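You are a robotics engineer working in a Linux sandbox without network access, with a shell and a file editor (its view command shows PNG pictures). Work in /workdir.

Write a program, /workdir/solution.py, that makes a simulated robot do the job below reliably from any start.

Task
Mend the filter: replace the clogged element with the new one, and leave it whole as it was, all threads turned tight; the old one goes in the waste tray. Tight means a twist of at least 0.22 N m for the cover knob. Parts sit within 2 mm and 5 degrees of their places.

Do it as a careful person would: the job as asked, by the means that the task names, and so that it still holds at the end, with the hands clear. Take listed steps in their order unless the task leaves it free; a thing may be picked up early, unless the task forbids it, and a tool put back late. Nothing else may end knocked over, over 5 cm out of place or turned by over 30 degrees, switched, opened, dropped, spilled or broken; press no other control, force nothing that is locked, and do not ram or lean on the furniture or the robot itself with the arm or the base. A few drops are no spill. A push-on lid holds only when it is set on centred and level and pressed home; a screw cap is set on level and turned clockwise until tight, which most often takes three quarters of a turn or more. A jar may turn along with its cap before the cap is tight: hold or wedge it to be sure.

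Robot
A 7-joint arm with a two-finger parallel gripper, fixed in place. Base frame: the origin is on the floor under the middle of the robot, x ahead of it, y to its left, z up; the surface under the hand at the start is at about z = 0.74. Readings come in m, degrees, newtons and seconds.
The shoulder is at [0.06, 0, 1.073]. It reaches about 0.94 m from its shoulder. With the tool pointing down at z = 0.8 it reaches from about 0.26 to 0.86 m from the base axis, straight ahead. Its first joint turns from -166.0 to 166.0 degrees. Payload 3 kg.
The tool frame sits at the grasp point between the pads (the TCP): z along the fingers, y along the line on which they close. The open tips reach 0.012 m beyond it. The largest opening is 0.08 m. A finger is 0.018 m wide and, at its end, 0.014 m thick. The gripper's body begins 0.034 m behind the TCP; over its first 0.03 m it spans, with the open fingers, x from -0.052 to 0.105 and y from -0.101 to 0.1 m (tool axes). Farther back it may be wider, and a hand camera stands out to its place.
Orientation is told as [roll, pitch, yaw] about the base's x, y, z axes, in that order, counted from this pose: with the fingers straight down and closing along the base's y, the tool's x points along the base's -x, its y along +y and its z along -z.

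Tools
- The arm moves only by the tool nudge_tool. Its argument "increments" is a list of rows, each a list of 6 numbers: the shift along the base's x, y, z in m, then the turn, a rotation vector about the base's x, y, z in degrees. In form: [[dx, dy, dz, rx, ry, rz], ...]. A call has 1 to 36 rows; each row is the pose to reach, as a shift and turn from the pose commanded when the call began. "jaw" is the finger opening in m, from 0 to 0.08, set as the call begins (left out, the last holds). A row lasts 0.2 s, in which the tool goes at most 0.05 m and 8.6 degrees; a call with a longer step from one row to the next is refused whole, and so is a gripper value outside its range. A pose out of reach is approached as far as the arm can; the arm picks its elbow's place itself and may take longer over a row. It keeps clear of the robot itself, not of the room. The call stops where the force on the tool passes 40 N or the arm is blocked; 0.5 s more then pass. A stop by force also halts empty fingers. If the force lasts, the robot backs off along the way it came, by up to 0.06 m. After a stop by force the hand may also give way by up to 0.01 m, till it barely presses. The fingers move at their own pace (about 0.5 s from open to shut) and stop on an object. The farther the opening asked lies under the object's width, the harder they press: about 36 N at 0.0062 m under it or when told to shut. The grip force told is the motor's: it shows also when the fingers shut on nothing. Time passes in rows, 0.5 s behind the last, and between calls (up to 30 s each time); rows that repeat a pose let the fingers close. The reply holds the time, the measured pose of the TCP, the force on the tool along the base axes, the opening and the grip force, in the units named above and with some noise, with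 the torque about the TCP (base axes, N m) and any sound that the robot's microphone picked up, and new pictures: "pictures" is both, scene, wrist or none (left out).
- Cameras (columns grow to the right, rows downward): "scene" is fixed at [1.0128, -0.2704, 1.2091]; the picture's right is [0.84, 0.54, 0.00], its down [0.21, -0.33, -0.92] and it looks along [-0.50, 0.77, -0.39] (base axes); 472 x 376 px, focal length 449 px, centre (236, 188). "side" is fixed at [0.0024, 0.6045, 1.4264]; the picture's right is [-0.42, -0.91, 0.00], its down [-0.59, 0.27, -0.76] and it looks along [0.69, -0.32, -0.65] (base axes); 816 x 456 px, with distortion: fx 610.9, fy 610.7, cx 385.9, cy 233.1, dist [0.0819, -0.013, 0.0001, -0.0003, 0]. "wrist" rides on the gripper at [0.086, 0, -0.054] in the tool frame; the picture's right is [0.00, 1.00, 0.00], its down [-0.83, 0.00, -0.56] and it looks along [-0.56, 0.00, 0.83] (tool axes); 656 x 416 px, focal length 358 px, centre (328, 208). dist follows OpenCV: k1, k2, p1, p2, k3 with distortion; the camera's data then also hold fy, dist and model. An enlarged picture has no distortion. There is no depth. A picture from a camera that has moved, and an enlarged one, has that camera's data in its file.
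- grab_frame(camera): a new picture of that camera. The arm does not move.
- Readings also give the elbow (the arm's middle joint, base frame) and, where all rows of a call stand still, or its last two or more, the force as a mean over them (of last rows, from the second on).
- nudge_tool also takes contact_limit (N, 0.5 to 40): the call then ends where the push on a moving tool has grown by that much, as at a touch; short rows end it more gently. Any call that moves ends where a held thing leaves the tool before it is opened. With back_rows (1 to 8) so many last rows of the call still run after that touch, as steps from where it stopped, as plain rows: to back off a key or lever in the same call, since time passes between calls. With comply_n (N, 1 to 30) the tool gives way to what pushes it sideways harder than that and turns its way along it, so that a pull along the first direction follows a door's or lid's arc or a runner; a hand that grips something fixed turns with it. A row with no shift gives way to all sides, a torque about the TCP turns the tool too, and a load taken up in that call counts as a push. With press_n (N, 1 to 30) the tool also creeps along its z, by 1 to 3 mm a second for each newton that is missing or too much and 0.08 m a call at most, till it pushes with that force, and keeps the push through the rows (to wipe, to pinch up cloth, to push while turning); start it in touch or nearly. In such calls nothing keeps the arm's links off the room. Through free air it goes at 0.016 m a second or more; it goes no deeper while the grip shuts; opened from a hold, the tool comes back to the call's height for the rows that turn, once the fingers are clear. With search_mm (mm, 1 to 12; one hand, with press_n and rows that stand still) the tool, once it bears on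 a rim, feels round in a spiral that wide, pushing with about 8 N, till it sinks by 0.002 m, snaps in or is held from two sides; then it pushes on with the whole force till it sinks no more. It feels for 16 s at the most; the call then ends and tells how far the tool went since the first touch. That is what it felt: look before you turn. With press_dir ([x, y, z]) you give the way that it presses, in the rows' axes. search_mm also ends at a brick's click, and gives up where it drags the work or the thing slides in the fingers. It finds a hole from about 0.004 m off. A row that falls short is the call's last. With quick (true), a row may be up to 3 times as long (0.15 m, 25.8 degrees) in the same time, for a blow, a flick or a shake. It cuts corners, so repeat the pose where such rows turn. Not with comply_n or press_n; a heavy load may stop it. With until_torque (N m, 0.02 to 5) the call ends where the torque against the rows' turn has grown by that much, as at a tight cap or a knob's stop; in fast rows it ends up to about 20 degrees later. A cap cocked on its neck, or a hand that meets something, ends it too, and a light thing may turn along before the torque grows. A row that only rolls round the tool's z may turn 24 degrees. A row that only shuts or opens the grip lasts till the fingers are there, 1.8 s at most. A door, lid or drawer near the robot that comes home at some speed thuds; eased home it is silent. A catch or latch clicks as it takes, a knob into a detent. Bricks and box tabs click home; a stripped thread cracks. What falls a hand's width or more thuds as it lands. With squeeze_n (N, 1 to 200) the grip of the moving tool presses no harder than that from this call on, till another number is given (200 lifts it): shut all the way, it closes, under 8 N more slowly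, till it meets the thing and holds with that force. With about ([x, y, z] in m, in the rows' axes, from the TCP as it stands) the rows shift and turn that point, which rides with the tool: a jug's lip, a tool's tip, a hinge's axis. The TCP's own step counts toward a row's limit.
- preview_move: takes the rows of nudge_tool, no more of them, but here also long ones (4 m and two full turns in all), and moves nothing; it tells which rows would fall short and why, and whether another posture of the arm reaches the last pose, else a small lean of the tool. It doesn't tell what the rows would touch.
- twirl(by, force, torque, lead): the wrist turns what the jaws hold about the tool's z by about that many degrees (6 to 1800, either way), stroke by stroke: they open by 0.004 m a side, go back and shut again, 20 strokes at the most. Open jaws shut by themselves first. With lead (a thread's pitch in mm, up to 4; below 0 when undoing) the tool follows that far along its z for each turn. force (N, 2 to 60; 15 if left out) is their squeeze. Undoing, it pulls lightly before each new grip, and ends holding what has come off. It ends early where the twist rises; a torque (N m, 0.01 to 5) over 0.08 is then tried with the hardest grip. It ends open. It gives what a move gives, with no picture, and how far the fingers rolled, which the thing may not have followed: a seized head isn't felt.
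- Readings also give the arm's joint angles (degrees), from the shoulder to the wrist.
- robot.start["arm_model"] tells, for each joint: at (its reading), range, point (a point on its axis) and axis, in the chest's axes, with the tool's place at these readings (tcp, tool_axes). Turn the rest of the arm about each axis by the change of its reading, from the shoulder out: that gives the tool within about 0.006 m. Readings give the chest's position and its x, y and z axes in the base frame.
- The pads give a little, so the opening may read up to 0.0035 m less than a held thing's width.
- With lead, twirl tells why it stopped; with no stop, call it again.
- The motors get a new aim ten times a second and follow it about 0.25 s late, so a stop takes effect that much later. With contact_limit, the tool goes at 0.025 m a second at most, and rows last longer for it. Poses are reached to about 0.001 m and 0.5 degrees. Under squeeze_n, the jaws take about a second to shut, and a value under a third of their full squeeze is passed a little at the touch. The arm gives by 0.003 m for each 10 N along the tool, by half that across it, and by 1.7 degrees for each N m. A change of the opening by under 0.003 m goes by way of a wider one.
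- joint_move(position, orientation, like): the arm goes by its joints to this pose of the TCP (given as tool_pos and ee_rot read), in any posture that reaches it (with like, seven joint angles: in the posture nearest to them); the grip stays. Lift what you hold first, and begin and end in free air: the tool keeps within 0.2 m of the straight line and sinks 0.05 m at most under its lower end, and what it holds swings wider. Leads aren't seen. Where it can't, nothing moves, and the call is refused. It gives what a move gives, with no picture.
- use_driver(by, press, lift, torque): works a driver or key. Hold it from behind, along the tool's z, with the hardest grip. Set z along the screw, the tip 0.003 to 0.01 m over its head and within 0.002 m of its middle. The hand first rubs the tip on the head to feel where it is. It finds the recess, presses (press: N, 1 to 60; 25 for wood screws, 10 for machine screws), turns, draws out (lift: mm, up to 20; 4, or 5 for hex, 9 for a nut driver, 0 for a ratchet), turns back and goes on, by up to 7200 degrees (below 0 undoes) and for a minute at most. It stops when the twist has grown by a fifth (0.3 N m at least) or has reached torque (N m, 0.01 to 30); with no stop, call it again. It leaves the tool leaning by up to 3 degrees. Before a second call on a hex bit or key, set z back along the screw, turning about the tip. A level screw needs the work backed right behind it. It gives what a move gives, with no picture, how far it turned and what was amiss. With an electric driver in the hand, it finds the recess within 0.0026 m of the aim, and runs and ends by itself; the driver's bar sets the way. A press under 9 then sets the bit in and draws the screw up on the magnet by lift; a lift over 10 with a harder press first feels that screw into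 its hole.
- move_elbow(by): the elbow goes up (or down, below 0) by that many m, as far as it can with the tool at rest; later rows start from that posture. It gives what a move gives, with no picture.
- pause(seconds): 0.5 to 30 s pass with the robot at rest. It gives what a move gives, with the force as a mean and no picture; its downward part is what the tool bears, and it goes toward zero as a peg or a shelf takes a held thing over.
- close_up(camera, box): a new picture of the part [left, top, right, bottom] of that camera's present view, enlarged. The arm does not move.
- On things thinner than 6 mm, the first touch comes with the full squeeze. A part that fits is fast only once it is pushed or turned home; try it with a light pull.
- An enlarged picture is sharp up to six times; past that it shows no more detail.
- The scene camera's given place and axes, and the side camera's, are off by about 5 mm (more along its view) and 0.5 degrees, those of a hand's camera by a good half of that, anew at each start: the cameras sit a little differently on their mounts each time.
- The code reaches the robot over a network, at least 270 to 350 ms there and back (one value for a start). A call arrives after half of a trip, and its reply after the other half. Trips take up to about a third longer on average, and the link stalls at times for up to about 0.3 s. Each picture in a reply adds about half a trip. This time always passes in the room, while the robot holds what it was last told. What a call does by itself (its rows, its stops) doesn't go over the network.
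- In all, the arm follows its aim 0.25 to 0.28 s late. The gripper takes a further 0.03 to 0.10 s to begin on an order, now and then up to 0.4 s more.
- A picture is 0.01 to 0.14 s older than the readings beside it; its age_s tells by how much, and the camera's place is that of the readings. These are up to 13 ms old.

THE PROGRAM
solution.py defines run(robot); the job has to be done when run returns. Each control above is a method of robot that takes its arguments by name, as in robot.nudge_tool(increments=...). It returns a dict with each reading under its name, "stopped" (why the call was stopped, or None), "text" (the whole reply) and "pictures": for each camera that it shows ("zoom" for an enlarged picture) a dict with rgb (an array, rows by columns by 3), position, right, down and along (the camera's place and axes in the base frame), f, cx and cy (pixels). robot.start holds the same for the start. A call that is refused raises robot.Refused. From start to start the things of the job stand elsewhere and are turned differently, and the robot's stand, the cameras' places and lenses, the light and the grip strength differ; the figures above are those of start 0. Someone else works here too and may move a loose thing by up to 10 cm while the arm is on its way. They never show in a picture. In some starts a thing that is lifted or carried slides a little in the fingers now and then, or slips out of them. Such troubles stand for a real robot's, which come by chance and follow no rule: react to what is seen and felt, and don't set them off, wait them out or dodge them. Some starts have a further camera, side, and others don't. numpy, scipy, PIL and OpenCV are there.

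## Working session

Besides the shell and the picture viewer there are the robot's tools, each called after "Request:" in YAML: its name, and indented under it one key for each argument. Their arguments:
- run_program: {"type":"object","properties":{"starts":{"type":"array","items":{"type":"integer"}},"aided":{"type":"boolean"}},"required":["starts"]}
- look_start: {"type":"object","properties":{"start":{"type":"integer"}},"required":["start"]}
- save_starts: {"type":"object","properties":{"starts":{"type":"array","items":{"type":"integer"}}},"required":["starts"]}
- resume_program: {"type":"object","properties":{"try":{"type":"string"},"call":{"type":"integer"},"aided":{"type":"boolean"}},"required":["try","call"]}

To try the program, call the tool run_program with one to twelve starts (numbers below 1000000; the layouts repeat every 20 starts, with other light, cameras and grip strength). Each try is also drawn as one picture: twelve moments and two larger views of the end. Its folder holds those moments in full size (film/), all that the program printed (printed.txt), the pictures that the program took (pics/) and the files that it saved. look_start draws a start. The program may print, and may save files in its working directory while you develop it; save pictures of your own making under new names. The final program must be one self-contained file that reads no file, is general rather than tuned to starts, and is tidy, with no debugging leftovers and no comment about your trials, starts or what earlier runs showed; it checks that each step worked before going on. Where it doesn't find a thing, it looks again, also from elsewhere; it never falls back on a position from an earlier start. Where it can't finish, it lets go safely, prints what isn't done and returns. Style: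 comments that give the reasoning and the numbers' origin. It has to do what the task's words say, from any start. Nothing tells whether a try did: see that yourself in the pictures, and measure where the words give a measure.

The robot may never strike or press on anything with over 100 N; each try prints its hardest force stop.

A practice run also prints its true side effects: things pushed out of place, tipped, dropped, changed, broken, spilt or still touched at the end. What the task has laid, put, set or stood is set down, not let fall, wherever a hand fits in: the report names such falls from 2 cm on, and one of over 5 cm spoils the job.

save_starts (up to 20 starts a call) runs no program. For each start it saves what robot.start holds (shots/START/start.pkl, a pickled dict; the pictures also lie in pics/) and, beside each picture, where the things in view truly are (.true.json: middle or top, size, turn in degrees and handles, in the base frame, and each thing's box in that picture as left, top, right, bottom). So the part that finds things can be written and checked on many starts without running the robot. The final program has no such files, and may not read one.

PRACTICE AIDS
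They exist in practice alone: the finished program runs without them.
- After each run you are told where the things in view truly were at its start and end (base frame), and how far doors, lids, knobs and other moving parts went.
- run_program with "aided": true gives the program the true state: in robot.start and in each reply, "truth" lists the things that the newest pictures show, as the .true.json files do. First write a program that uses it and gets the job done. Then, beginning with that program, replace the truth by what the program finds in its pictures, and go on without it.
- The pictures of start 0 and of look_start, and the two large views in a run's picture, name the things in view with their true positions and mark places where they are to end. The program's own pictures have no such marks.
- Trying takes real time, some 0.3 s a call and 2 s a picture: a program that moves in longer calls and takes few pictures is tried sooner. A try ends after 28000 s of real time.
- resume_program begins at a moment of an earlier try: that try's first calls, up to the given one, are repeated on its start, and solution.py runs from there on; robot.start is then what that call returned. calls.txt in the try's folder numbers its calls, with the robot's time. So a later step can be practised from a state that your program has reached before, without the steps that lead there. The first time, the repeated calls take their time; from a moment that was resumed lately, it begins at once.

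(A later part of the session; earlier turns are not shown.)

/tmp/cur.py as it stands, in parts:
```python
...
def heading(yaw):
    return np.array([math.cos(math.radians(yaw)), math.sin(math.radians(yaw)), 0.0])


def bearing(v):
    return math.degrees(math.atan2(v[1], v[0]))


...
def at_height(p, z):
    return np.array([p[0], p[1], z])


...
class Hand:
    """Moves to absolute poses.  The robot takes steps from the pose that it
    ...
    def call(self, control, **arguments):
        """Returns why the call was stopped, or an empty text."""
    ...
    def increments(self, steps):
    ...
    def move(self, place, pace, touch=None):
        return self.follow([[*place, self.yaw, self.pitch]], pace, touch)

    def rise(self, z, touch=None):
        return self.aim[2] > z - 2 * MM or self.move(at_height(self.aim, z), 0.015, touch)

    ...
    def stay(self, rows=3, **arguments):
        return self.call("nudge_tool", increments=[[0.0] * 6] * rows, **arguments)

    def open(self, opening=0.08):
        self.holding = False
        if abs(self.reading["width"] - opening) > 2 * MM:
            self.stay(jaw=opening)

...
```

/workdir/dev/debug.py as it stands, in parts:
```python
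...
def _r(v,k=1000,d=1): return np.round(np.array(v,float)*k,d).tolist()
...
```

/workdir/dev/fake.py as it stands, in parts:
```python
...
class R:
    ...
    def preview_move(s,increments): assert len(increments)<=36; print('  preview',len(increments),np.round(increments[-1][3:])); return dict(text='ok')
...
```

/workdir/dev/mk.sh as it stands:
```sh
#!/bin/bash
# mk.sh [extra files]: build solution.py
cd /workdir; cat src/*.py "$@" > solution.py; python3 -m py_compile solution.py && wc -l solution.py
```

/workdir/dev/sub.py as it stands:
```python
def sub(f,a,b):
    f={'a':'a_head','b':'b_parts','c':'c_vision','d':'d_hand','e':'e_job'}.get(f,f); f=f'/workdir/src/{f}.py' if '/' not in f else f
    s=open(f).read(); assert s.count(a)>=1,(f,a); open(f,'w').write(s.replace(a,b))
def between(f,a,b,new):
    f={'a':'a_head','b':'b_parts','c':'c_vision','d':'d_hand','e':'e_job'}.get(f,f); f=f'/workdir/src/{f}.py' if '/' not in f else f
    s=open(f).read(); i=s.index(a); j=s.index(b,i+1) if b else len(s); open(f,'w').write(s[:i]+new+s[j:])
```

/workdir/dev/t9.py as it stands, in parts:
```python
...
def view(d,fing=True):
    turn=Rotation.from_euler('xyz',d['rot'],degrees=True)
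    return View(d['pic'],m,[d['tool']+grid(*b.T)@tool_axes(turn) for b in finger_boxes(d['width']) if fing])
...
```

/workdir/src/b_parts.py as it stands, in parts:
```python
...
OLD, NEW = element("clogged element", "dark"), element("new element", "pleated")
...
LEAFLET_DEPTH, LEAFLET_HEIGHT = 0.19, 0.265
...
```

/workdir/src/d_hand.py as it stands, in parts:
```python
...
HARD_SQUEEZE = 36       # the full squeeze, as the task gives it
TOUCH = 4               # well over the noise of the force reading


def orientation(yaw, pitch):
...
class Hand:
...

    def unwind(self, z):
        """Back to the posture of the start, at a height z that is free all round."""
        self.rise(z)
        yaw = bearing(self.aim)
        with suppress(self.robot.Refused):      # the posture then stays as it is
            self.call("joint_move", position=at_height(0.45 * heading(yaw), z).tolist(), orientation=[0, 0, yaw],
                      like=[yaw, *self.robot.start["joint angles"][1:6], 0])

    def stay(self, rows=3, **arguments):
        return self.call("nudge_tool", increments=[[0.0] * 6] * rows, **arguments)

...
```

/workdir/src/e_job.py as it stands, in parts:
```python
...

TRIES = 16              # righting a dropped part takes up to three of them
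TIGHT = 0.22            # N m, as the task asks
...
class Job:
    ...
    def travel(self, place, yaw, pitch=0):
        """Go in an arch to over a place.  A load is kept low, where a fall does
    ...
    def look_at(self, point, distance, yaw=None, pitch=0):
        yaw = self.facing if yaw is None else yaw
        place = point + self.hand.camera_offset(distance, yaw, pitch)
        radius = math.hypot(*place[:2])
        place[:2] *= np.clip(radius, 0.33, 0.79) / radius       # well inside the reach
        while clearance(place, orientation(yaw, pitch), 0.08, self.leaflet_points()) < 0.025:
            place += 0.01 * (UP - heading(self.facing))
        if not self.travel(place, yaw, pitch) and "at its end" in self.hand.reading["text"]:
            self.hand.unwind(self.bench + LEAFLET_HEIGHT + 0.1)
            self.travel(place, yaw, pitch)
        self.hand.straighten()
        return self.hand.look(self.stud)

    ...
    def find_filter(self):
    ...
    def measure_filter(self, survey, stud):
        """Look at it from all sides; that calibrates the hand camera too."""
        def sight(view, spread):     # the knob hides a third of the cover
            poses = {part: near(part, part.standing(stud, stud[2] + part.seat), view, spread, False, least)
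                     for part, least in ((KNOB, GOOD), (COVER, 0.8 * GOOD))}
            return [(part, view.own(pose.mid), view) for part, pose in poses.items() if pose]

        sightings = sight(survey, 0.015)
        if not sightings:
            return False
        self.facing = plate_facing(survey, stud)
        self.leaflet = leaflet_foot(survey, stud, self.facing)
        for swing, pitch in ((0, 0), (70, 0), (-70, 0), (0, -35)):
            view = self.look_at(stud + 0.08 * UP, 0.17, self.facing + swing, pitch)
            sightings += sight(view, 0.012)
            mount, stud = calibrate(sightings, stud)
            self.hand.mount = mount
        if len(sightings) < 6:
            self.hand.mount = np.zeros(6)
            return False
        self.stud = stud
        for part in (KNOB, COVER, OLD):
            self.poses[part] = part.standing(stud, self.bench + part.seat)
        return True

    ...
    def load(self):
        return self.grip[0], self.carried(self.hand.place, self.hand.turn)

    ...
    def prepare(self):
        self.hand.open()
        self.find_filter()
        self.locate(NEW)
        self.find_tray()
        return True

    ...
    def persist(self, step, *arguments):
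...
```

```bash
cd /workdir; python3 - <<'EOF'
import pickle
for s in [333, 353, 373, 393, 413, 433, 453, 473, 356, 376, 396, 416, 436, 456, 342, 362, 382, 350, 370, 390]:
    d=pickle.load(open(f'/workdir/shots/{s}/start.pkl','rb'))
    print(s,d['tool_pos'],d['ee_rot'],d['joint angles'],d['elbow'],d['chest position'],d['pictures']['scene']['position'])
EOF
```

```text
333 [-0.1559, 0.3425, 1.1078] [0.0, 0.0, 0.0] [64.7, -42.2, 48.0, 138.3, 31.1, 75.2, 95.5] [-0.0724, -0.1274, 1.3457] [-0.0001, 0.0001, 1.0731] [1.0477 0.2032 1.0792]
353 [0.2185, 0.3464, 1.0591] [0.0, 0.0, 0.0] [64.3, -28.8, 1.1, 149.2, 0.6, 59.5, 64.9] [0.0218, -0.068, 1.3911] [0.0001, -0.0001, 1.0732] [ 0.8534 -0.0257  1.2108]
373 [0.2301, 0.4079, 1.1023] [0.0, 0.0, 0.0] [66.7, -19.7, 0.6, 134.9, 0.2, 64.8, 67.2] [0.0505, -0.0265, 1.396] [0.0, 0.0001, 1.073] [ 0.8955 -0.0219  1.1073]
393 [-0.0727, 0.3933, 1.0729] [0.0, 0.0, 0.0] [89.0, -24.4, 18.3, 142.2, 8.5, 61.3, 101.7] [0.0328, -0.0569, 1.392] [0.0001, 0.0001, 1.073] [1.0281 0.2329 1.0646]
413 [-0.076, 0.4387, 1.0765] [0.0, 0.0, 0.0] [69.7, -18.9, 35.2, 134.4, 12.2, 61.8, 97.5] [0.0023, -0.0189, 1.3963] [0.0, 0.0001, 1.0732] [ 0.796  -0.0566  1.1134]
433 [-0.1675, 0.3748, 1.0563] [0.0, 0.0, 0.0] [53.6, -38.9, 60.7, 137.9, 36.1, 68.2, 92.7] [-0.0915, -0.0926, 1.3453] [-0.0, -0.0, 1.0728] [0.8872 0.0506 1.2059]
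453 [-0.0586, 0.4817, 1.0846] [0.0, 0.0, 0.0] [52.5, -14.4, 48.5, 127.0, 12.1, 63.2, 94.5] [-0.0054, 0.0144, 1.3962] [-0.0001, -0.0, 1.0731] [0.8456 0.0523 1.2822]
473 [0.1406, 0.3499, 1.0292] [0.0, 0.0, 0.0] [75.4, -31.0, 1.6, 155.5, 1.0, 55.4, 76.2] [0.0351, -0.0867, 1.3861] [0.0, -0.0001, 1.0732] [0.9274 0.0608 1.2228]
356 [0.2439, 0.3575, 1.0578] [0.0, 0.0, 0.0] [61.8, -24.6, 1.0, 146.1, 0.5, 58.6, 62.4] [0.031, -0.0482, 1.3952] [0.0001, -0.0, 1.0731] [1.021  0.2121 1.1192]
376 [0.4135, 0.3204, 1.1207] [0.0, 0.0, 0.0] [40.3, -14.1, 1.7, 126.8, 0.4, 67.4, 41.8] [0.0609, 0.0023, 1.3973] [-0.0, 0.0, 1.073] [ 0.7053 -0.1011  1.2449]
396 [0.4461, 0.3156, 1.0486] [0.0, 0.0, 0.0] [39.2, -6.9, 0.0, 130.0, 0.0, 56.9, 39.3] [0.0948, 0.0281, 1.3952] [-0.0002, 0.0, 1.0729] [ 1.0418 -0.2366  1.4192]
416 [0.3761, 0.2917, 1.0704] [0.0, 0.0, 0.0] [41.9, -20.2, 0.8, 140.2, 0.3, 60.0, 42.5] [0.0363, -0.0176, 1.3967] [0.0001, 0.0001, 1.0728] [0.9644 0.0988 1.2206]
436 [-0.1507, 0.4884, 1.126] [0.0, 0.0, 0.0] [66.7, -6.8, 44.8, 115.8, 5.1, 69.1, 109.5] [0.0165, 0.0422, 1.3942] [0.0, 0.0002, 1.0729] [0.8703 0.1159 1.1519]
456 [0.4166, 0.2485, 1.0529] [0.0, 0.0, 0.0] [33.1, -18.2, 1.7, 141.1, 0.6, 57.1, 34.4] [0.0414, -0.0086, 1.3993] [0.0, -0.0, 1.0731] [ 1.2163 -0.2211  1.2013]
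342 [0.3914, 0.0168, 1.0451] [0.0, 0.0, 0.0] [7.7, -38.2, -4.7, 158.1, -3.4, 60.1, 5.7] [-0.0699, -0.0199, 1.3743] [-0.0001, 0.0, 1.0733] [ 0.7877 -0.8329  1.1532]
362 [0.3509, 0.1566, 1.0397] [0.0, 0.0, 0.0] [27.4, -38.0, 0.9, 158.9, 0.6, 59.2, 27.8] [-0.0563, -0.0607, 1.3741] [-0.0, 0.0, 1.073] [ 0.4879 -0.5174  1.2036]
382 [0.2279, 0.374, 1.0988] [0.0, 0.0, 0.0] [64.3, -25.3, 1.4, 140.4, 0.6, 65.0, 65.3] [0.0342, -0.0536, 1.3939] [-0.0002, -0.0, 1.0731] [ 0.293  -0.5356  1.1092]
350 [0.1369, 0.4765, 1.0291] [0.0, 0.0, 0.0] [77.4, -8.2, 3.3, 134.6, 0.6, 53.6, 80.3] [0.0619, 0.0351, 1.3993] [-0.0001, -0.0001, 1.0728] [ 0.6897 -0.3818  1.1646]
370 [0.3803, 0.0279, 1.1125] [0.0, 0.0, 0.0] [11.7, -43.6, -5.6, 151.3, -4.1, 72.2, 8.8] [-0.0933, -0.0408, 1.3584] [-0.0002, -0.0001, 1.0728] [ 0.9956 -0.258   1.225 ]
390 [0.2007, 0.3613, 1.0708] [0.0, 0.0, 0.0] [67.5, -28.2, 1.1, 147.0, 0.6, 61.2, 68.2] [0.0285, -0.0703, 1.3908] [-0.0, -0.0001, 1.073] [-0.3196  0.4397  1.086 ]
```

View /workdir/shots/333/pics/000_side.png

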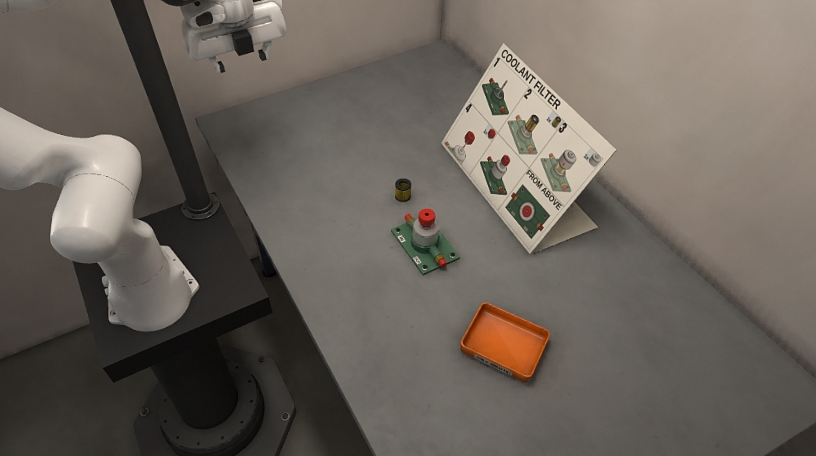

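```bash
cd /workdir; cat > /tmp/ed.py <<'EOF'
import sys; sys.path.insert(0,'dev')
from sub import *
between('d','    def unwind(self, z):','    def stay(','''    def wound_up(self):
        """Whether the last move fell short for the arm's posture, not its length."""
        return any(why in self.reading["text"] for why in ("at its end", "robot's body"))

    def unwind(self, z):
        """Take an easy posture, at a height z that is free all round."""
        self.rise(z)
        yaw = float(np.clip(bearing(self.aim), -60, 60))     # farther round stands the mast
        with suppress(self.robot.Refused):      # the posture then stays as it is
            self.call("joint_move", position=at_height(0.45 * heading(yaw), z).tolist(), orientation=[0, 0, yaw],
                      like=[yaw, *ELBOW_UP])

''')
sub('d','''TOUCH = 4               # well over the noise of the force reading
''','''TOUCH = 4               # well over the noise of the force reading
ELBOW_UP = (-20, 0, 135, 0, 65, 0)      # joints 2 to 7, fingers down and the arm in one plane
''')
sub('e','''        if not self.travel(place, yaw, pitch) and "at its end" in self.hand.reading["text"]:
            self.hand.unwind(self.bench + LEAFLET_HEIGHT + 0.1)
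''','''        if not self.travel(place, yaw, pitch) and self.hand.wound_up():
            self.hand.unwind(self.bench + OVER_ALL)
''')
sub('e','''        self.hand.open()
        self.find_filter()
''','''        self.hand.open()
        self.hand.unwind(self.bench + OVER_ALL)
        self.find_filter()
''')
sub('e','''TRIES = 16 ''','''OVER_ALL = LEAFLET_HEIGHT + 0.1     # a move by the joints may sink 0.05 m
TRIES = 16 ''')
sub('e','''            sightings += sight(view, 0.012)
''','''            if np.linalg.norm(view.eye - stud) < 0.3:       # else the arm didn't get there
                sightings += sight(view, 0.012)
''')
EOF
python3 /tmp/ed.py; cat > dev/only_prepare.py <<'EOF'

def _run(robot):
    job=Job(robot); job.persist(job.prepare)
    T=_st['truth']
    print('stud err',_r(job.stud-np.array(T['cover knob']['centre'])+[0,0,0.093]),'new err',_r(job.poses[NEW].mid-T['new element']['centre']),'tray err',_r(job.tray[0][:2]-T['waste tray']['centre'][:2]),round(job.tray[1]-T['waste tray']['yaw'])%180,'j0',robot.start['joint angles'])
EOF
dev/mk.sh dev/debug.py dev/only_prepare.py
```

```text
1423 solution.py
```

Request:
run_program:
  starts: [333,433,453,436,393,413]
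  aided: true

```text
start 333: the program crashed; ended at 374 s after 364 calls; force stops 0; side effects: none; picture: runs/036_start333/film.png
truly, at the start (base frame, m): new element middle [0.041, 0.622, 0.763], turned -176.0 degrees; filter cover middle [0.2, 0.59, 0.794], turned 0.0 degrees; cover knob middle [0.2, 0.59, 0.833], turned 0.0 degrees; waste tray inside top [0.505, 0.595, 0.744], turned 32.0 degrees
truly, at the end (base frame, m): new element middle [0.041, 0.622, 0.763], turned -176.0 degrees; filter cover middle [0.2, 0.59, 0.794], turned 0.0 degrees; cover knob middle [0.2, 0.59, 0.833], turned 0.0 degrees; waste tray inside top [0.505, 0.595, 0.744], turned 32.0 degrees
Traceback (most recent call last):
  File "solution.py", line 1418, in run
    _run(_Robot(robot))
    ~~~~^^^^^^^^^^^^^^^
  File "solution.py", line 1421, in _run
    job=Job(robot); job.persist(job.prepare)
                    ~~~~~~~~~~~^^^^^^^^^^^^^
  File "solution.py", line 1325, in persist
    if step(*arguments):
       ~~~~^^^^^^^^^^^^
  File "solution.py", line 1187, in prepare
    self.find_filter()
    ~~~~~~~~~~~~~~~~^^
  File "solution.py", line 886, in find_filter
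    raise Stuck("the filter wasn't found")
<run_path>.Stuck: the filter wasn't found

start 433: the program crashed; ended at 201 s after 212 calls; force stops 0; side effects: none; picture: runs/036_start433/film.png
truly, at the start (base frame, m): new element middle [0.041, 0.622, 0.763], turned -176.0 degrees; filter cover middle [0.2, 0.59, 0.794], turned 0.0 degrees; cover knob middle [0.2, 0.59, 0.833], turned 0.0 degrees; waste tray inside top [0.504, 0.595, 0.744], turned 32.0 degrees
truly, at the end (base frame, m): new element middle [0.041, 0.622, 0.763], turned -176.0 degrees; filter cover middle [0.2, 0.59, 0.794], turned 0.0 degrees; cover knob middle [0.2, 0.59, 0.833], turned 0.0 degrees; waste tray inside top [0.504, 0.595, 0.744], turned 32.0 degrees
Traceback (most recent call last):
  File "solution.py", line 1418, in run
    _run(_Robot(robot))
    ~~~~^^^^^^^^^^^^^^^
  File "solution.py", line 1421, in _run
    job=Job(robot); job.persist(job.prepare)
                    ~~~~~~~~~~~^^^^^^^^^^^^^
  File "solution.py", line 1325, in persist
    if step(*arguments):
       ~~~~^^^^^^^^^^^^
  File "solution.py", line 1187, in prepare
    self.find_filter()
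    ~~~~~~~~~~~~~~~~^^
  File "solution.py", line 886, in find_filter
    raise Stuck("the filter wasn't found")
<run_path>.Stuck: the filter wasn't found

start 453: the program ran to its end; ended at 55 s after 27 calls; force stops 0; side effects: none; picture: runs/036_start453/film.png
truly, at the start (base frame, m): new element middle [0.041, 0.622, 0.763], turned -176.0 degrees; filter cover middle [0.2, 0.59, 0.794], turned 0.0 degrees; cover knob middle [0.2, 0.59, 0.833], turned 0.0 degrees; waste tray inside top [0.505, 0.595, 0.744], turned 32.0 degrees
truly, at the end (base frame, m): new element middle [0.041, 0.622, 0.763], turned -176.0 degrees; filter cover middle [0.2, 0.59, 0.794], turned 0.0 degrees; cover knob middle [0.2, 0.59, 0.833], turned 0.0 degrees; waste tray inside top [0.505, 0.595, 0.744], turned 32.0 degrees; waste tray middle [0.505, 0.595, 0.755], turned 32.0 degrees
stud err [-0.4, -0.2, -0.8] new err [-0.6, -0.1, -0.4] tray err [-0.2, 2.4] 0 j0 [52.5, -14.4, 48.5, 127.0, 12.1, 63.2, 94.5]

start 436: the program ran to its end; ended at 52 s after 25 calls; force stops 0; side effects: none; picture: runs/036_start436/film.png
truly, at the start (base frame, m): new element middle [0.053, 0.659, 0.763], turned 175.0 degrees; filter cover middle [0.2, 0.64, 0.794], turned 0.0 degrees; cover knob middle [0.2, 0.64, 0.833], turned 0.0 degrees; waste tray inside top [0.476, 0.64, 0.744], turned -13.0 degrees
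truly, at the end (base frame, m): new element middle [0.053, 0.659, 0.763], turned 175.0 degrees; filter cover middle [0.2, 0.64, 0.794], turned 0.0 degrees; cover knob middle [0.2, 0.64, 0.833], turned 0.0 degrees; waste tray inside top [0.476, 0.64, 0.744], turned -13.0 degrees; waste tray middle [0.476, 0.64, 0.755], turned -13.0 degrees
stud err [-0.2, -0.4, -0.4] new err [-0.2, -0.6, 1.3] tray err [-1.0, 1.1] 0 j0 [66.7, -6.8, 44.8, 115.8, 5.1, 69.1, 109.5]

start 393: the program ran to its end; ended at 57 s after 28 calls; force stops 0; side effects: none; picture: runs/036_start393/film.png
truly, at the start (base frame, m): new element middle [0.041, 0.622, 0.763], turned -176.0 degrees; filter cover middle [0.2, 0.59, 0.794], turned 0.0 degrees; cover knob middle [0.2, 0.59, 0.833], turned 0.0 degrees; waste tray inside top [0.505, 0.595, 0.744], turned 32.0 degrees
truly, at the end (base frame, m): new element middle [0.041, 0.622, 0.763], turned -176.0 degrees; filter cover middle [0.2, 0.59, 0.794], turned 0.0 degrees; cover knob middle [0.2, 0.59, 0.833], turned 0.0 degrees; waste tray inside top [0.505, 0.595, 0.744], turned 32.0 degrees; waste tray middle [0.505, 0.595, 0.755], turned 32.0 degrees
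stud err [0.3, -0.2, 0.2] new err [0.4, -0.5, 0.7] tray err [1.0, 2.7] 0 j0 [89.0, -24.4, 18.3, 142.2, 8.5, 61.3, 101.7]

start 413: the program ran to its end; ended at 57 s after 28 calls; force stops 0; side effects: none; picture: runs/036_start413/film.png
truly, at the start (base frame, m): new element middle [0.041, 0.622, 0.763], turned -176.0 degrees; filter cover middle [0.2, 0.59, 0.794], turned 0.0 degrees; cover knob middle [0.2, 0.59, 0.833], turned 0.0 degrees; waste tray inside top [0.505, 0.595, 0.744], turned 32.0 degrees
truly, at the end (base frame, m): new element middle [0.041, 0.622, 0.763], turned -176.0 degrees; filter cover middle [0.2, 0.59, 0.794], turned 0.0 degrees; cover knob middle [0.2, 0.59, 0.833], turned 0.0 degrees; waste tray inside top [0.505, 0.595, 0.744], turned 32.0 degrees; waste tray middle [0.505, 0.595, 0.755], turned 32.0 degrees
stud err [-0.0, -0.7, -0.5] new err [-0.0, -1.2, -0.1] tray err [0.6, 2.0] 0 j0 [69.7, -18.9, 35.2, 134.4, 12.2, 61.8, 97.5]
```

```bash
cd /workdir; for s in 333 433 453 436; do echo $s; head -9 runs/036_start$s/log.txt | cut -c1-330; grep -c joint runs/036_start$s/log.txt;  grep "#[0-9]* joint" runs/036_start$s/log.txt | head -3 | cut -c1-300; grep -i -m5 "refus" runs/036_start$s/calls.txt; done
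```

```text
333
   #1 nudge 18  3.9 [-66.7, 384.7, 1094.7] [0.1, -0.1, 19.1] F [0.6, -0.2, 0.1] w 0.08  ["out of reach, approached as far as the arm can: row 7 (row 7: the arm would meet the robot's body; short by 0.024 m and 5.0 degrees)"] 
   #2 nudge 1  5.0 [-66.6, 384.8, 1105.8] [0.1, -0.2, 19.0] F [0.0, 0.1, 0.6] w 0.08   
   #3 nudge 14  6.9 [-66.5, 384.8, 1105.6] [0.1, -0.1, 19.0] F [0.4, -0.1, 0.6] w 0.08  ["out of reach, approached as far as the arm can: row 3 (row 3: the arm would meet the robot's body; short by 0.025 m and 5.0 degrees)"] 
   #4 move_ 0 {'by': 0.3} 8.0 [-66.5, 384.8, 1105.6] [0.1, -0.1, 19.0] F [0.1, 0.5, 0.1] w 0.08  ['out of reach, approached as far as the arm can: row 1'] [16, -83, 57, 134, 61, 108, 37]
> measure_filter  [203.1, 586.7, 740.0] #5 wall 10
  near 1 knob [209.6, 592.4, 823.0] tilt 0.0@0 q 0.77 moved [6.5, 5.7, -10.0] err [9.6, 2.4, -10.0] tilt 0 yaw 0.0
  near 2 cover [206.3, 589.9, 788.9] tilt 0.0@0 q 0.63 moved [3.2, 3.1, -5.1] err [6.3, -0.1, -5.1] tilt 0 yaw 0.0
   #6 nudge 19  10.7 [-66.9, 384.3, 1105.6] [-0.3, 0.2, 19.0] F [0.2, 0.2, -0.2] w 0.08  ["out of reach, approached as far as the arm can: row 3 (row 3: the arm would meet the robot's body; short by 0.024 m and 4.0 degrees)"] 
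   #7 nudge 19  12.5 [-65.5, 384.5, 1104.8] [0.1, -0.1, 19.0] F [0.2, 0.0, -0.4] w 0.08  ["out of reach, approached as far as the arm can: row 3 (row 3: the arm would meet the robot's body; short by 0.024 m and 4.0 degrees)"] 
0
433
   #1 nudge 4  1.5 [-167.1, 374.2, 1104.8] [0.0, 0.0, 0.0] F [-1.3, -0.6, 0.4] w 0.0799   
   #2 nudge 18  5.3 [-77.8, 410.8, 1092.6] [-0.1, 0.1, 19.1] F [0.9, 0.2, 0.2] w 0.0799  ["out of reach, approached as far as the arm can: row 7 (row 7: the arm would meet the robot's body; short by 0.025 m and 5.0 degrees)"] 
   #3 nudge 1  6.3 [-77.4, 410.9, 1104.7] [-0.1, 0.0, 19.1] F [0.5, 0.5, 0.2] w 0.0799   
   #4 nudge 14  9.4 [48.1, 460.6, 1082.9] [0.1, -0.1, 46.0] F [-0.4, 0.5, -0.4] w 0.0799  ["out of reach, approached as far as the arm can: row 8 (row 8: the arm would meet the robot's body; short by 0.01 m and 2.0 degrees)"] 
   #5 move_ 0 {'by': 0.3} 10.5 [47.6, 460.5, 1082.9] [0.0, -0.2, 45.9] F [0.0, 0.0, -0.4] w 0.0799  ['out of reach, approached as far as the arm can: row 1'] [-12, -92, 60, 126, 73, 115, -7]
> measure_filter  [202.1, 587.1, 740.0] #6 wall 11
  near 1 knob [204.0, 588.6, 827.5] tilt 0.0@0 q 0.86 moved [1.9, 1.5, -5.5] err [4.0, -1.4, -5.5] tilt 0 yaw 0.0
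  near 2 cover [206.8, 590.7, 785.3] tilt 0.0@0 q 0.60 moved [4.8, 3.6, -8.7] err [6.8, 0.7, -8.7] tilt 0 yaw 0.0
   #7 nudge 14  13.0 [50.5, 462.3, 1082.2] [0.0, -0.1, 46.4] F [-0.1, 0.3, 0.3] w 0.0799  ["out of reach, approached as far as the arm can: row 3 (row 3: the arm would meet the robot's body; short by 0.021 m and 3.0 degrees)"] 
0
453
   #1 nudge 2  1.1 [-58.9, 481.6, 1105.8] [0.0, 0.0, 0.0] F [0.3, 0.6, 0.2] w 0.0805   
   #2 joint 0 {'position': [0.22500000000000006, 0.3897114317029974, 1.105], 'orientation': [0, 0, 60.0], 'like': [60.0, -20, 0, 135, 0, 65, 0]} 4.2 [224.6, 389.4, 1105.3] [0.0, -0.2, 60.1] F [0.2, 0.3, 0.6] w 0.0805   [61, -24, 6, 138, 2, 66, 5]
   #3 nudge 7  6.6 [163.9, 499.0, 1059.4] [-0.1, 0.1, 71.7] F [-0.6, -0.5, -0.1] w 0.0805   
> measure_filter  [200.0, 587.1, 740.0] #4 wall 5
  near 1 knob [201.4, 588.8, 827.3] tilt 0.0@0 q 0.88 moved [1.4, 1.8, -5.7] err [1.4, -1.2, -5.7] tilt 0 yaw 0.0
  near 2 cover [202.6, 592.3, 782.7] tilt 0.0@0 q 0.63 moved [2.6, 5.2, -11.3] err [2.6, 2.3, -11.3] tilt 0 yaw 0.0
   #5 nudge 9  10.4 [200.7, 593.9, 913.9] [-0.1, 0.5, 89.8] F [-0.6, -0.6, 0.5] w 0.0805   
  near 3 knob [202.2, 591.6, 826.7] tilt 0.0@0 q 0.85 moved [2.1, 4.5, -6.3] err [2.2, 1.6, -6.3] tilt 0 yaw 0.0
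  near 4 cover [202.0, 591.3, 787.8] tilt 0.0@0 q 0.65 moved [2.0, 4.2, -6.2] err [2.0, 1.3, -6.2] tilt 0 yaw 0.0
1
   #2 joint 0 {'position': [0.22500000000000006, 0.3897114317029974, 1.105], 'orientation': [0, 0, 60.0], 'like': [60.0, -20, 0, 135, 0, 65, 0]} 4.2 [224.6, 389.4, 1105.3] [0.0, -0.2, 60.1] F [0.2, 0.3, 0.6] w 0.0805   [61, -24, 6, 138, 2, 66, 5]
436
   #1 joint 0 {'position': [0.22500000000000006, 0.3897114317029974, 1.105], 'orientation': [0, 0, 60.0], 'like': [60.0, -20, 0, 135, 0, 65, 0]} 3.4 [225.1, 389.6, 1104.5] [0.2, -0.2, 60.0] F [0.0, -0.2, 0.4] w 0.0799   [59, -23, 7, 138, 3, 65, 4]
   #2 nudge 9  6.1 [175.5, 554.4, 1061.7] [-0.1, 0.4, 72.4] F [0.3, 0.1, -0.3] w 0.0799   
   #3 move_ 0 {'by': 0.3} 7.3 [175.6, 554.4, 1061.6] [-0.2, 0.2, 72.4] F [-0.3, -0.3, 0.1] w 0.0799  ['out of reach, approached as far as the arm can: row 1'] [63, 4, 15, 115, -1, 61, 7]
> measure_filter  [199.8, 638.3, 740.0] #4 wall 5
  near 1 knob [199.4, 637.2, 833.8] tilt 0.0@0 q 0.89 moved [-0.4, -1.2, 0.8] err [-0.6, -2.8, 0.8] tilt 0 yaw 0.0
  near 2 cover [200.1, 640.2, 790.0] tilt 0.0@0 q 0.62 moved [0.3, 1.9, -4.0] err [0.1, 0.2, -4.0] tilt 0 yaw 0.0
   #5 nudge 8  10.9 [200.8, 645.7, 914.1] [-0.2, 0.4, 90.1] F [-0.6, 0.2, 0.5] w 0.0799   
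  near 3 knob [200.3, 638.2, 832.5] tilt 0.0@0 q 0.86 moved [0.5, -0.1, -0.5] err [0.3, -1.8, -0.5] tilt 0 yaw 0.0
  near 4 cover [200.3, 638.5, 792.9] tilt 0.0@0 q 0.62 moved [0.5, 0.2, -1.1] err [0.3, -1.5, -1.1] tilt 0 yaw 0.0
1
   #1 joint 0 {'position': [0.22500000000000006, 0.3897114317029974, 1.105], 'orientation': [0, 0, 60.0], 'like': [60.0, -20, 0, 135, 0, 65, 0]} 3.4 [225.1, 389.6, 1104.5] [0.2, -0.2, 60.0] F [0.0, -0.2, 0.4] w 0.0799   [59, -23, 7, 138, 3, 65, 4]
```

```bash
cd /workdir; cat > dev/exp_unwind.py <<'EOF'

def run(robot):
    h=Hand(robot)
    def J(): return _r(h.place,d=0),[round(a) for a in h.reading['joint angles']],h.reading['elbow']
    def jm(pos,yaw,like):
        try:
            h.call('joint_move',position=list(map(float,pos)),orientation=[0,0,yaw],**({'like':like} if like else {})); print('  ok',J()); return True
        except robot.Refused as e: print('  refused',_r(pos,d=0),yaw,like,str(e)[:300]); return False
    print('start',J())
    if jm(at_height(0.45*heading(60),1.105),60,[60,*ELBOW_UP]): return
    for r in (0.5,0.55,0.6):
      for b,y in ((bearing(h.aim),0),(100,0),(90,0),(90,45),(70,0),(70,70)):
        steps=h.steps([[*at_height(r*heading(b),1.105),y,0]],0.03,6.5)
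        print('  preview',r,round(b),y,robot.preview_move(increments=h.increments(steps))['text'][:200].replace('\n',' '))
    h.call('move_elbow',by=0.3); print('elbow up',J(),h.reading['text'][:200].replace('\n',' '))
    print(h.move(at_height(0.55*heading(bearing(h.aim)),1.105),0.03),J())
    h.call('move_elbow',by=0.3); print('elbow up',J())
    if jm(at_height(0.45*heading(60),1.105),60,[60,*ELBOW_UP]): return
    if jm(at_height(0.55*heading(90),1.105),90,[90,*ELBOW_UP]): return
EOF
dev/mk.sh dev/debug.py dev/exp_unwind.py
```

```text
1437 solution.py
```

Request:
run_program:
  starts: [333,433]
  aided: true

```text
start 333: the program ran to its end; ended at 13 s after 24 calls; force stops 0; side effects: none; picture: runs/037_start333/film.png
truly, at the start (base frame, m): new element middle [0.041, 0.622, 0.763], turned -176.0 degrees; filter cover middle [0.2, 0.59, 0.794], turned 0.0 degrees; cover knob middle [0.2, 0.59, 0.833], turned 0.0 degrees; waste tray inside top [0.505, 0.595, 0.744], turned 32.0 degrees
truly, at the end (base frame, m): new element middle [0.041, 0.622, 0.763], turned -176.0 degrees; filter cover middle [0.2, 0.59, 0.794], turned 0.0 degrees; cover knob middle [0.2, 0.59, 0.833], turned 0.0 degrees; waste tray inside top [0.505, 0.595, 0.744], turned 32.0 degrees
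reach
  preview 0.55 100 0 every row is in reach
  preview 0.55 90 0 would fall short: row 8, 9 (row 8: the arm would meet the robot's body; short by 0.015 m and 0.0 degrees; another posture of the arm reaches the last pose)
  preview 0.55 90 45 would fall short: row 5, 8, 9 (row 5: the arm would meet the robot's body; short by 0.029 m and 5.0 degrees; another posture of the arm reaches the last pose)
  preview 0.55 70 0 would fall short: row 4, 5, 6, 7, 8, 9, 10, 11, 12, 13 (row 4: the arm would meet the robot's body; short by 0.02 m and 0.0 degrees; another posture of the arm reaches the last pose)
  preview 0.55 70 70 would fall short: row 4, 5, 6, 7, 8, 9, 10, 11, 12, 13 (row 4: the arm would meet the robot's body; short by 0.02 m and 4.0 degrees; another posture of the arm reaches the last pose)
  preview 0.6 114 0 every row is in reach
  preview 0.6 100 0 would fall short: row 8, 9 (row 8: the arm would meet the robot's body; short by 0.018 m and 0.0 degrees; another posture of the arm reaches the last pose)
  preview 0.6 90 0 would fall short: row 8, 9, 10, 11 (row 8: the arm would meet the robot's body; short by 0.007 m and 0.0 degrees; another posture of the arm reaches the last pose)
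  preview 0.6 90 45 would fall short: row 8, 9, 10, 11 (row 8: the arm would meet the robot's body; short by 0.005 m and 1.0 degrees; another posture of the arm reaches the last pose)
  preview 0.6 70 0 would fall short: row 4, 5, 6, 7, 8, 9, 10, 11, 12, 13, 14, 15 (row 4: the arm would meet the robot's body; short by 0.019 m and 0.0 degrees; another posture of the arm reaches the last pose)
  preview 0.6 70 70 would fall short: row 4, 5, 6, 7, 8, 9, 10, 11, 12, 13, 14, 15 (row 4: the arm would meet the robot's body; short by 0.018 m and 3.0 degrees; another posture of the arm reaches the last pose)
elbow up ([-156.0, 342.0, 1108.0], [67, -40, 46, 138, 29, 74, 97], [-0.0582, -0.1258, 1.3496]) clock: 7.9 tool_pos: [-0.1559, 0.3424, 1.1078] ee_rot: [0.0, 0.0, 0.0] wrist_force: [-1.2, -1.1, 0.2] ft_torque: [0.01, 0.0, 0.03] width: 0.08 gripper_force: 0.1 joint angles: [67.1, -40.5, 46.4, 138.
True ([-227.0, 501.0, 1105.0], [13, -54, 80, 104, 53, 89, 85], [-0.1996, 0.0267, 1.2676])
elbow up ([-227.0, 500.0, 1105.0], [13, -54, 80, 105, 53, 89, 85], [-0.1987, 0.0204, 1.2704])
  refused [225.0, 390.0, 1105.0] 60 [60, -20, 0, 135, 0, 65, 0] it found no way there; nothing moved
  refused [0.0, 550.0, 1105.0] 90 [90, -20, 0, 135, 0, 65, 0] it found no way there; nothing moved

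start 433: the program ran to its end; ended at 11 s after 24 calls; force stops 0; side effects: none; picture: runs/037_start433/film.png
truly, at the start (base frame, m): new element middle [0.041, 0.622, 0.763], turned -176.0 degrees; filter cover middle [0.2, 0.59, 0.794], turned 0.0 degrees; cover knob middle [0.2, 0.59, 0.833], turned 0.0 degrees; waste tray inside top [0.504, 0.595, 0.744], turned 32.0 degrees
truly, at the end (base frame, m): new element middle [0.041, 0.622, 0.763], turned -176.0 degrees; filter cover middle [0.2, 0.59, 0.794], turned 0.0 degrees; cover knob middle [0.2, 0.59, 0.833], turned 0.0 degrees; waste tray inside top [0.504, 0.595, 0.744], turned 32.0 degrees
st pose)
  preview 0.55 114 0 every row is in reach
  preview 0.55 100 0 every row is in reach
  preview 0.55 90 0 would fall short: row 8, 9 (row 8: the arm would meet the robot's body; short by 0.014 m and 0.0 degrees; another posture of the arm reaches the last pose)
  preview 0.55 90 45 would fall short: row 8, 9 (row 8: the arm would meet the robot's body; short by 0.014 m and 3.0 degrees; another posture of the arm reaches the last pose)
  preview 0.55 70 0 would fall short: row 4, 8, 9, 10, 11, 12, 13 (row 4: the arm would meet the robot's body; short by 0.02 m and 0.0 degrees; another posture of the arm reaches the last pose)
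  preview 0.55 70 70 would fall short: row 4, 6, 7, 8, 9, 10, 11, 12, 13 (row 4: the arm would meet the robot's body; short by 0.019 m and 3.0 degrees; another posture of the arm reaches the last pose)
  preview 0.6 114 0 every row is in reach
  preview 0.6 100 0 would fall short: row 7, 8 (row 7: the arm would meet the robot's body; short by 0.019 m and 0.0 degrees; another posture of the arm reaches the last pose)
  preview 0.6 90 0 would fall short: row 8, 9, 10 (row 8: the arm would meet the robot's body; short by 0.029 m and 0.0 degrees; another posture of the arm reaches the last pose)
  preview 0.6 90 45 would fall short: row 8, 9, 10 (row 8: the arm would meet the robot's body; short by 0.029 m and 5.0 degrees; another posture of the arm reaches the last pose)
  preview 0.6 70 0 would fall short: row 5, 9, 10, 11, 12, 13, 14, 15 (row 5: the arm would meet the robot's body; short by 0.029 m and 0.0 degrees; another posture of the arm reaches the last pose)
  preview 0.6 70 70 would fall short: row 4, 9, 10, 11, 12, 13, 14, 15 (row 4: the arm would meet the robot's body; short by 0.008 m and 1.0 degrees; another posture of the arm reaches the last pose)
elbow up ([-168.0, 375.0, 1056.0], [54, -39, 61, 138, 36, 68, 93], [-0.0915, -0.0926, 1.3453]) clock: 6.5 tool_pos: [-0.1675, 0.3748, 1.0563] ee_rot: [0.0, 0.0, 0.0] wrist_force: [0.1, 0.8, 0.0] ft_torque: [-0.05, -0.02, 0.02] width: 0.0799 gripper_force: 0.0 joint angles: [53.6, -38.9, 60.7, 1
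True ([-225.0, 501.0, 1105.0], [13, -54, 80, 105, 53, 89, 85], [-0.1997, 0.0255, 1.2721])
elbow up ([-224.0, 501.0, 1105.0], [13, -54, 80, 105, 53, 89, 85], [-0.1986, 0.0248, 1.2701])
  refused [225.0, 390.0, 1105.0] 60 [60, -20, 0, 135, 0, 65, 0] it found no way there; nothing moved
  refused [0.0, 550.0, 1105.0] 90 [90, -20, 0, 135, 0, 65, 0] it found no way there; nothing moved
```

```bash
cd /workdir; head -12 runs/037_start333/printed.txt | cut -c1-300; python3 - <<'EOF'
from PIL import Image
import glob
fs=sorted(glob.glob('/workdir/runs/037_start333/film/*'));print(fs)
ims=[Image.open(f'/workdir/shots/{s}/pics/000_side.png').convert('RGB') for s in (333,433,453,353)]
W=max(i.width for i in ims);H=max(i.height for i in ims)
o=Image.new('RGB',(2*W,2*H))
for k,i in enumerate(ims): o.paste(i,(k%2*W,k//2*H))
o.save('/tmp/m.png')
EOF
```

```text
start ([-156.0, 342.0, 1108.0], [65, -42, 48, 138, 31, 75, 96], [-0.0724, -0.1274, 1.3457])
  refused [225.0, 390.0, 1105.0] 60 [60, -20, 0, 135, 0, 65, 0] it found no way there; nothing moved
  preview 0.5 114 0 every row is in reach
  preview 0.5 100 0 every row is in reach
  preview 0.5 90 0 would fall short: row 5 (row 5: the arm would meet the robot's body; short by 0.027 m and 0.0 degrees; another posture of the arm reaches the last pose)
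  preview 0.5 90 45 would fall short: row 4 (row 4: the arm would meet the robot's body; short by 0.009 m and 2.0 degrees; another posture of the arm reaches the last pose)
  preview 0.5 70 0 would fall short: row 4, 5, 6, 7, 8, 9, 10, 11, 12 (row 4: the arm would meet the robot's body; short by 0.019 m and 0.0 degrees; another posture of the arm reaches the last pose)
  preview 0.5 70 70 would fall short: row 4, 5, 6, 7, 8, 9, 10, 11, 12 (row 4: the arm would meet the robot's body; short by 0.02 m and 4.0 degrees; another posture of the arm reaches the last pose)
  preview 0.55 114 0 every row is in reach
  preview 0.55 100 0 every row is in reach
  preview 0.55 90 0 would fall short: row 8, 9 (row 8: the arm would meet the robot's body; short by 0.015 m and 0.0 degrees; another posture of the arm reaches the last pose)
  preview 0.55 90 45 would fall short: row 5, 8, 9 (row 5: the arm would meet the robot's body; short by 0.029 m and 5.0 degrees; another posture of the arm reaches the last pose)
['/workdir/runs/037_start333/film/00_0s.png', '/workdir/runs/037_start333/film/01_0s.png', '/workdir/runs/037_start333/film/02_5s.png', '/workdir/runs/037_start333/film/03_5s.png', '/workdir/runs/037_start333/film/04_5s.png', '/workdir/runs/037_start333/film/05_5s.png', '/workdir/runs/037_start333/film/06_11s.png', '/workdir/runs/037_start333/film/07_11s.png', '/workdir/runs/037_start333/film/08_11s.png', '/workdir/runs/037_start333/film/09_11s.png', '/workdir/runs/037_start333/film/10_13s.png', '/workdir/runs/037_start333/film/11_13s.png']
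```

View /tmp/m.png

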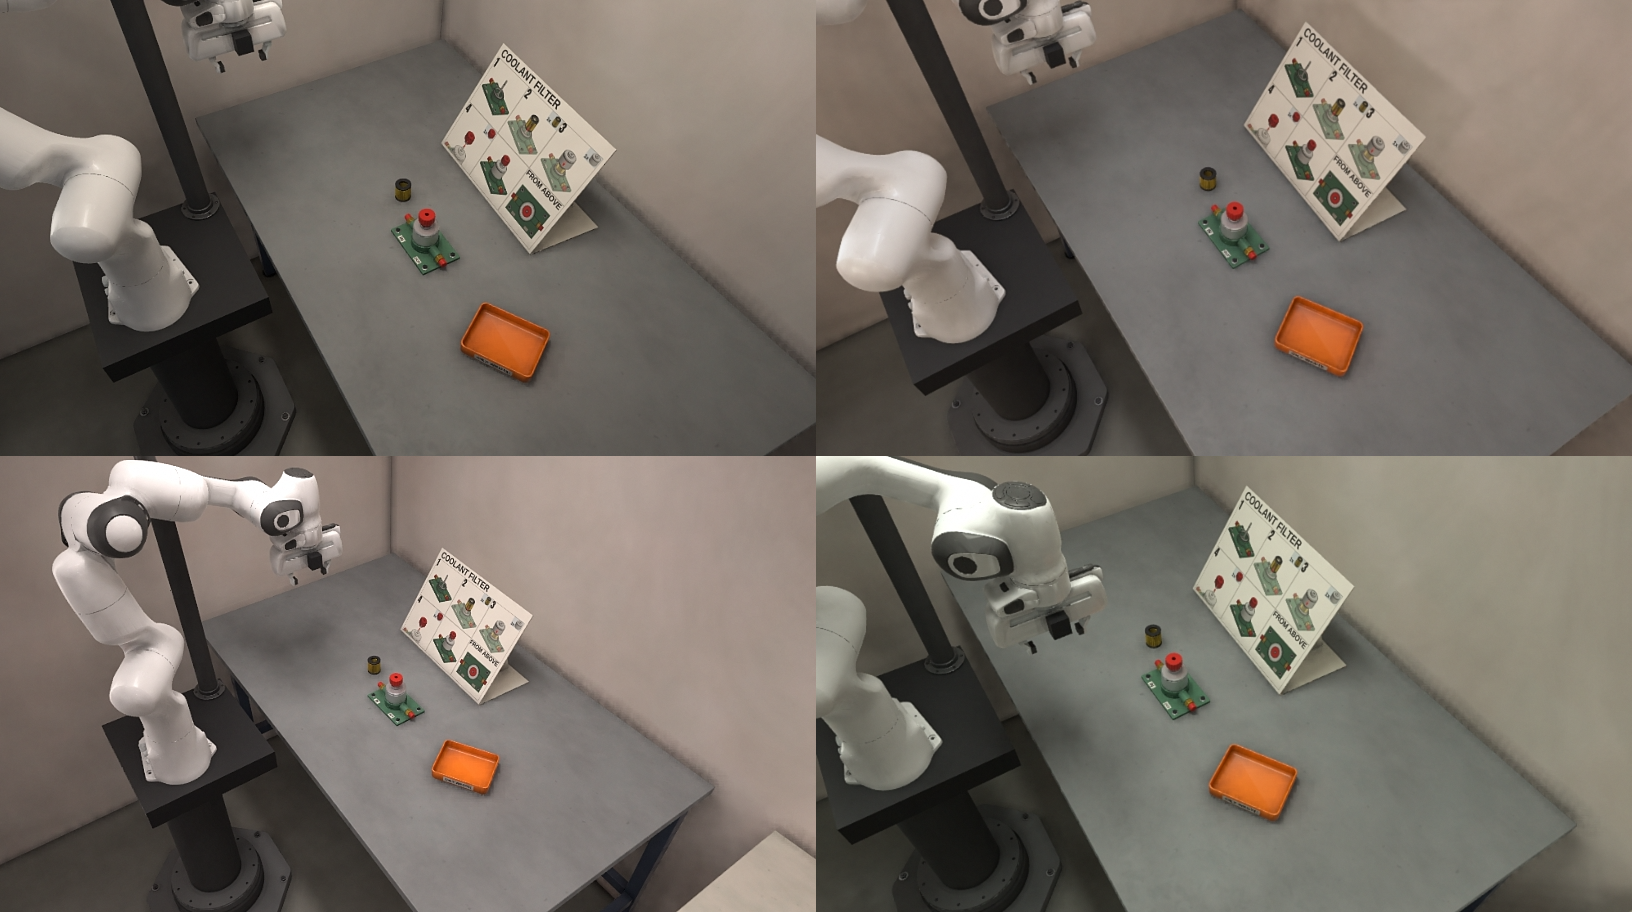

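```bash
cd /workdir; python3 - <<'EOF'
import pickle,glob,numpy as np
from PIL import Image,ImageDraw
def ray(p,u,v): return np.array(p['right'])*(u-p['cx'])/p['f']+np.array(p['down'])*(v-p['cy'])/p['f']+np.array(p['along'])
def proj(p,X):
    d=np.array(X)-p['position']; q=np.array([d@p[k] for k in('right','down','along')]); return q[0]/q[2]*p['f']+p['cx'],q[1]/q[2]*p['f']+p['cy'],q[2]
for s,(u,v) in ((333,(200,207)),(433,(1000-816,206)),(453,(208,690-456)),(353,(946-816,661-456))):
    p=pickle.load(open(f'shots/{s}/start.pkl','rb'))['pictures']['side']; r=ray(p,u,v); print(s,p['position']+r*(0.745-p['position'][2])/r[2])
res=[]
for f in glob.glob('shots/*/start.pkl'):
    d=pickle.load(open(f,'rb'))
    for c,p in d['pictures'].items():
        H,W=p['rgb'].shape[:2]
        zs=[z for z in np.arange(0.75,2.2,0.05) if (lambda a:0<a[0]<W and 0<a[1]<H and a[2]>0)(proj(p,[-0.16,0.15,z]))]
        if zs: res.append((round(max(zs),2),f,c))
print(sorted(res)[::-1][:8])
EOF
```

```text
333 [-0.1711869   0.16895768  0.745     ]
433 [-0.16417471  0.16019663  0.745     ]
453 [-0.15714048  0.15796009  0.745     ]
353 [-0.17785541  0.16506422  0.745     ]
[(np.float64(1.55), 'shots/356/start.pkl', 'side'), (np.float64(1.5), 'shots/8/start.pkl', 'side'), (np.float64(1.45), 'shots/436/start.pkl', 'side'), (np.float64(1.45), 'shots/15/start.pkl', 'side'), (np.float64(1.45), 'shots/10/start.pkl', 'side'), (np.float64(1.4), 'shots/5/start.pkl', 'side'), (np.float64(1.4), 'shots/453/start.pkl', 'side'), (np.float64(1.4), 'shots/393/start.pkl', 'side')]
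```

```bash
cd /workdir; python3 - <<'EOF'
import pickle,glob,numpy as np
from PIL import Image,ImageDraw
def proj(p,X):
    d=np.array(X)-p['position']; q=np.array([d@p[k] for k in('right','down','along')]); return q[0]/q[2]*p['f']+p['cx'],q[1]/q[2]*p['f']+p['cy'],q[2]
ims=[]
for s in (356,8,436,15):
    p=pickle.load(open(f'shots/{s}/start.pkl','rb'))['pictures']['side']; im=Image.fromarray(p['rgb']); D=ImageDraw.Draw(im)
    for z in np.arange(0.8,1.9,0.1):
        u,v,_=proj(p,[-0.17,0.165,z]); D.ellipse([u-2,v-2,u+2,v+2],fill='red'); D.text((u+5,v-4),'%.1f'%z,fill='yellow')
    ims.append(im)
W=max(i.width for i in ims);H=max(i.height for i in ims)
o=Image.new('RGB',(2*W,2*H))
for k,i in enumerate(ims): o.paste(i,(k%2*W,k//2*H))
o.resize((int(W*1.6),int(H*1.6))).save('/tmp/m.png')
EOF
```

```text
(no output)
```

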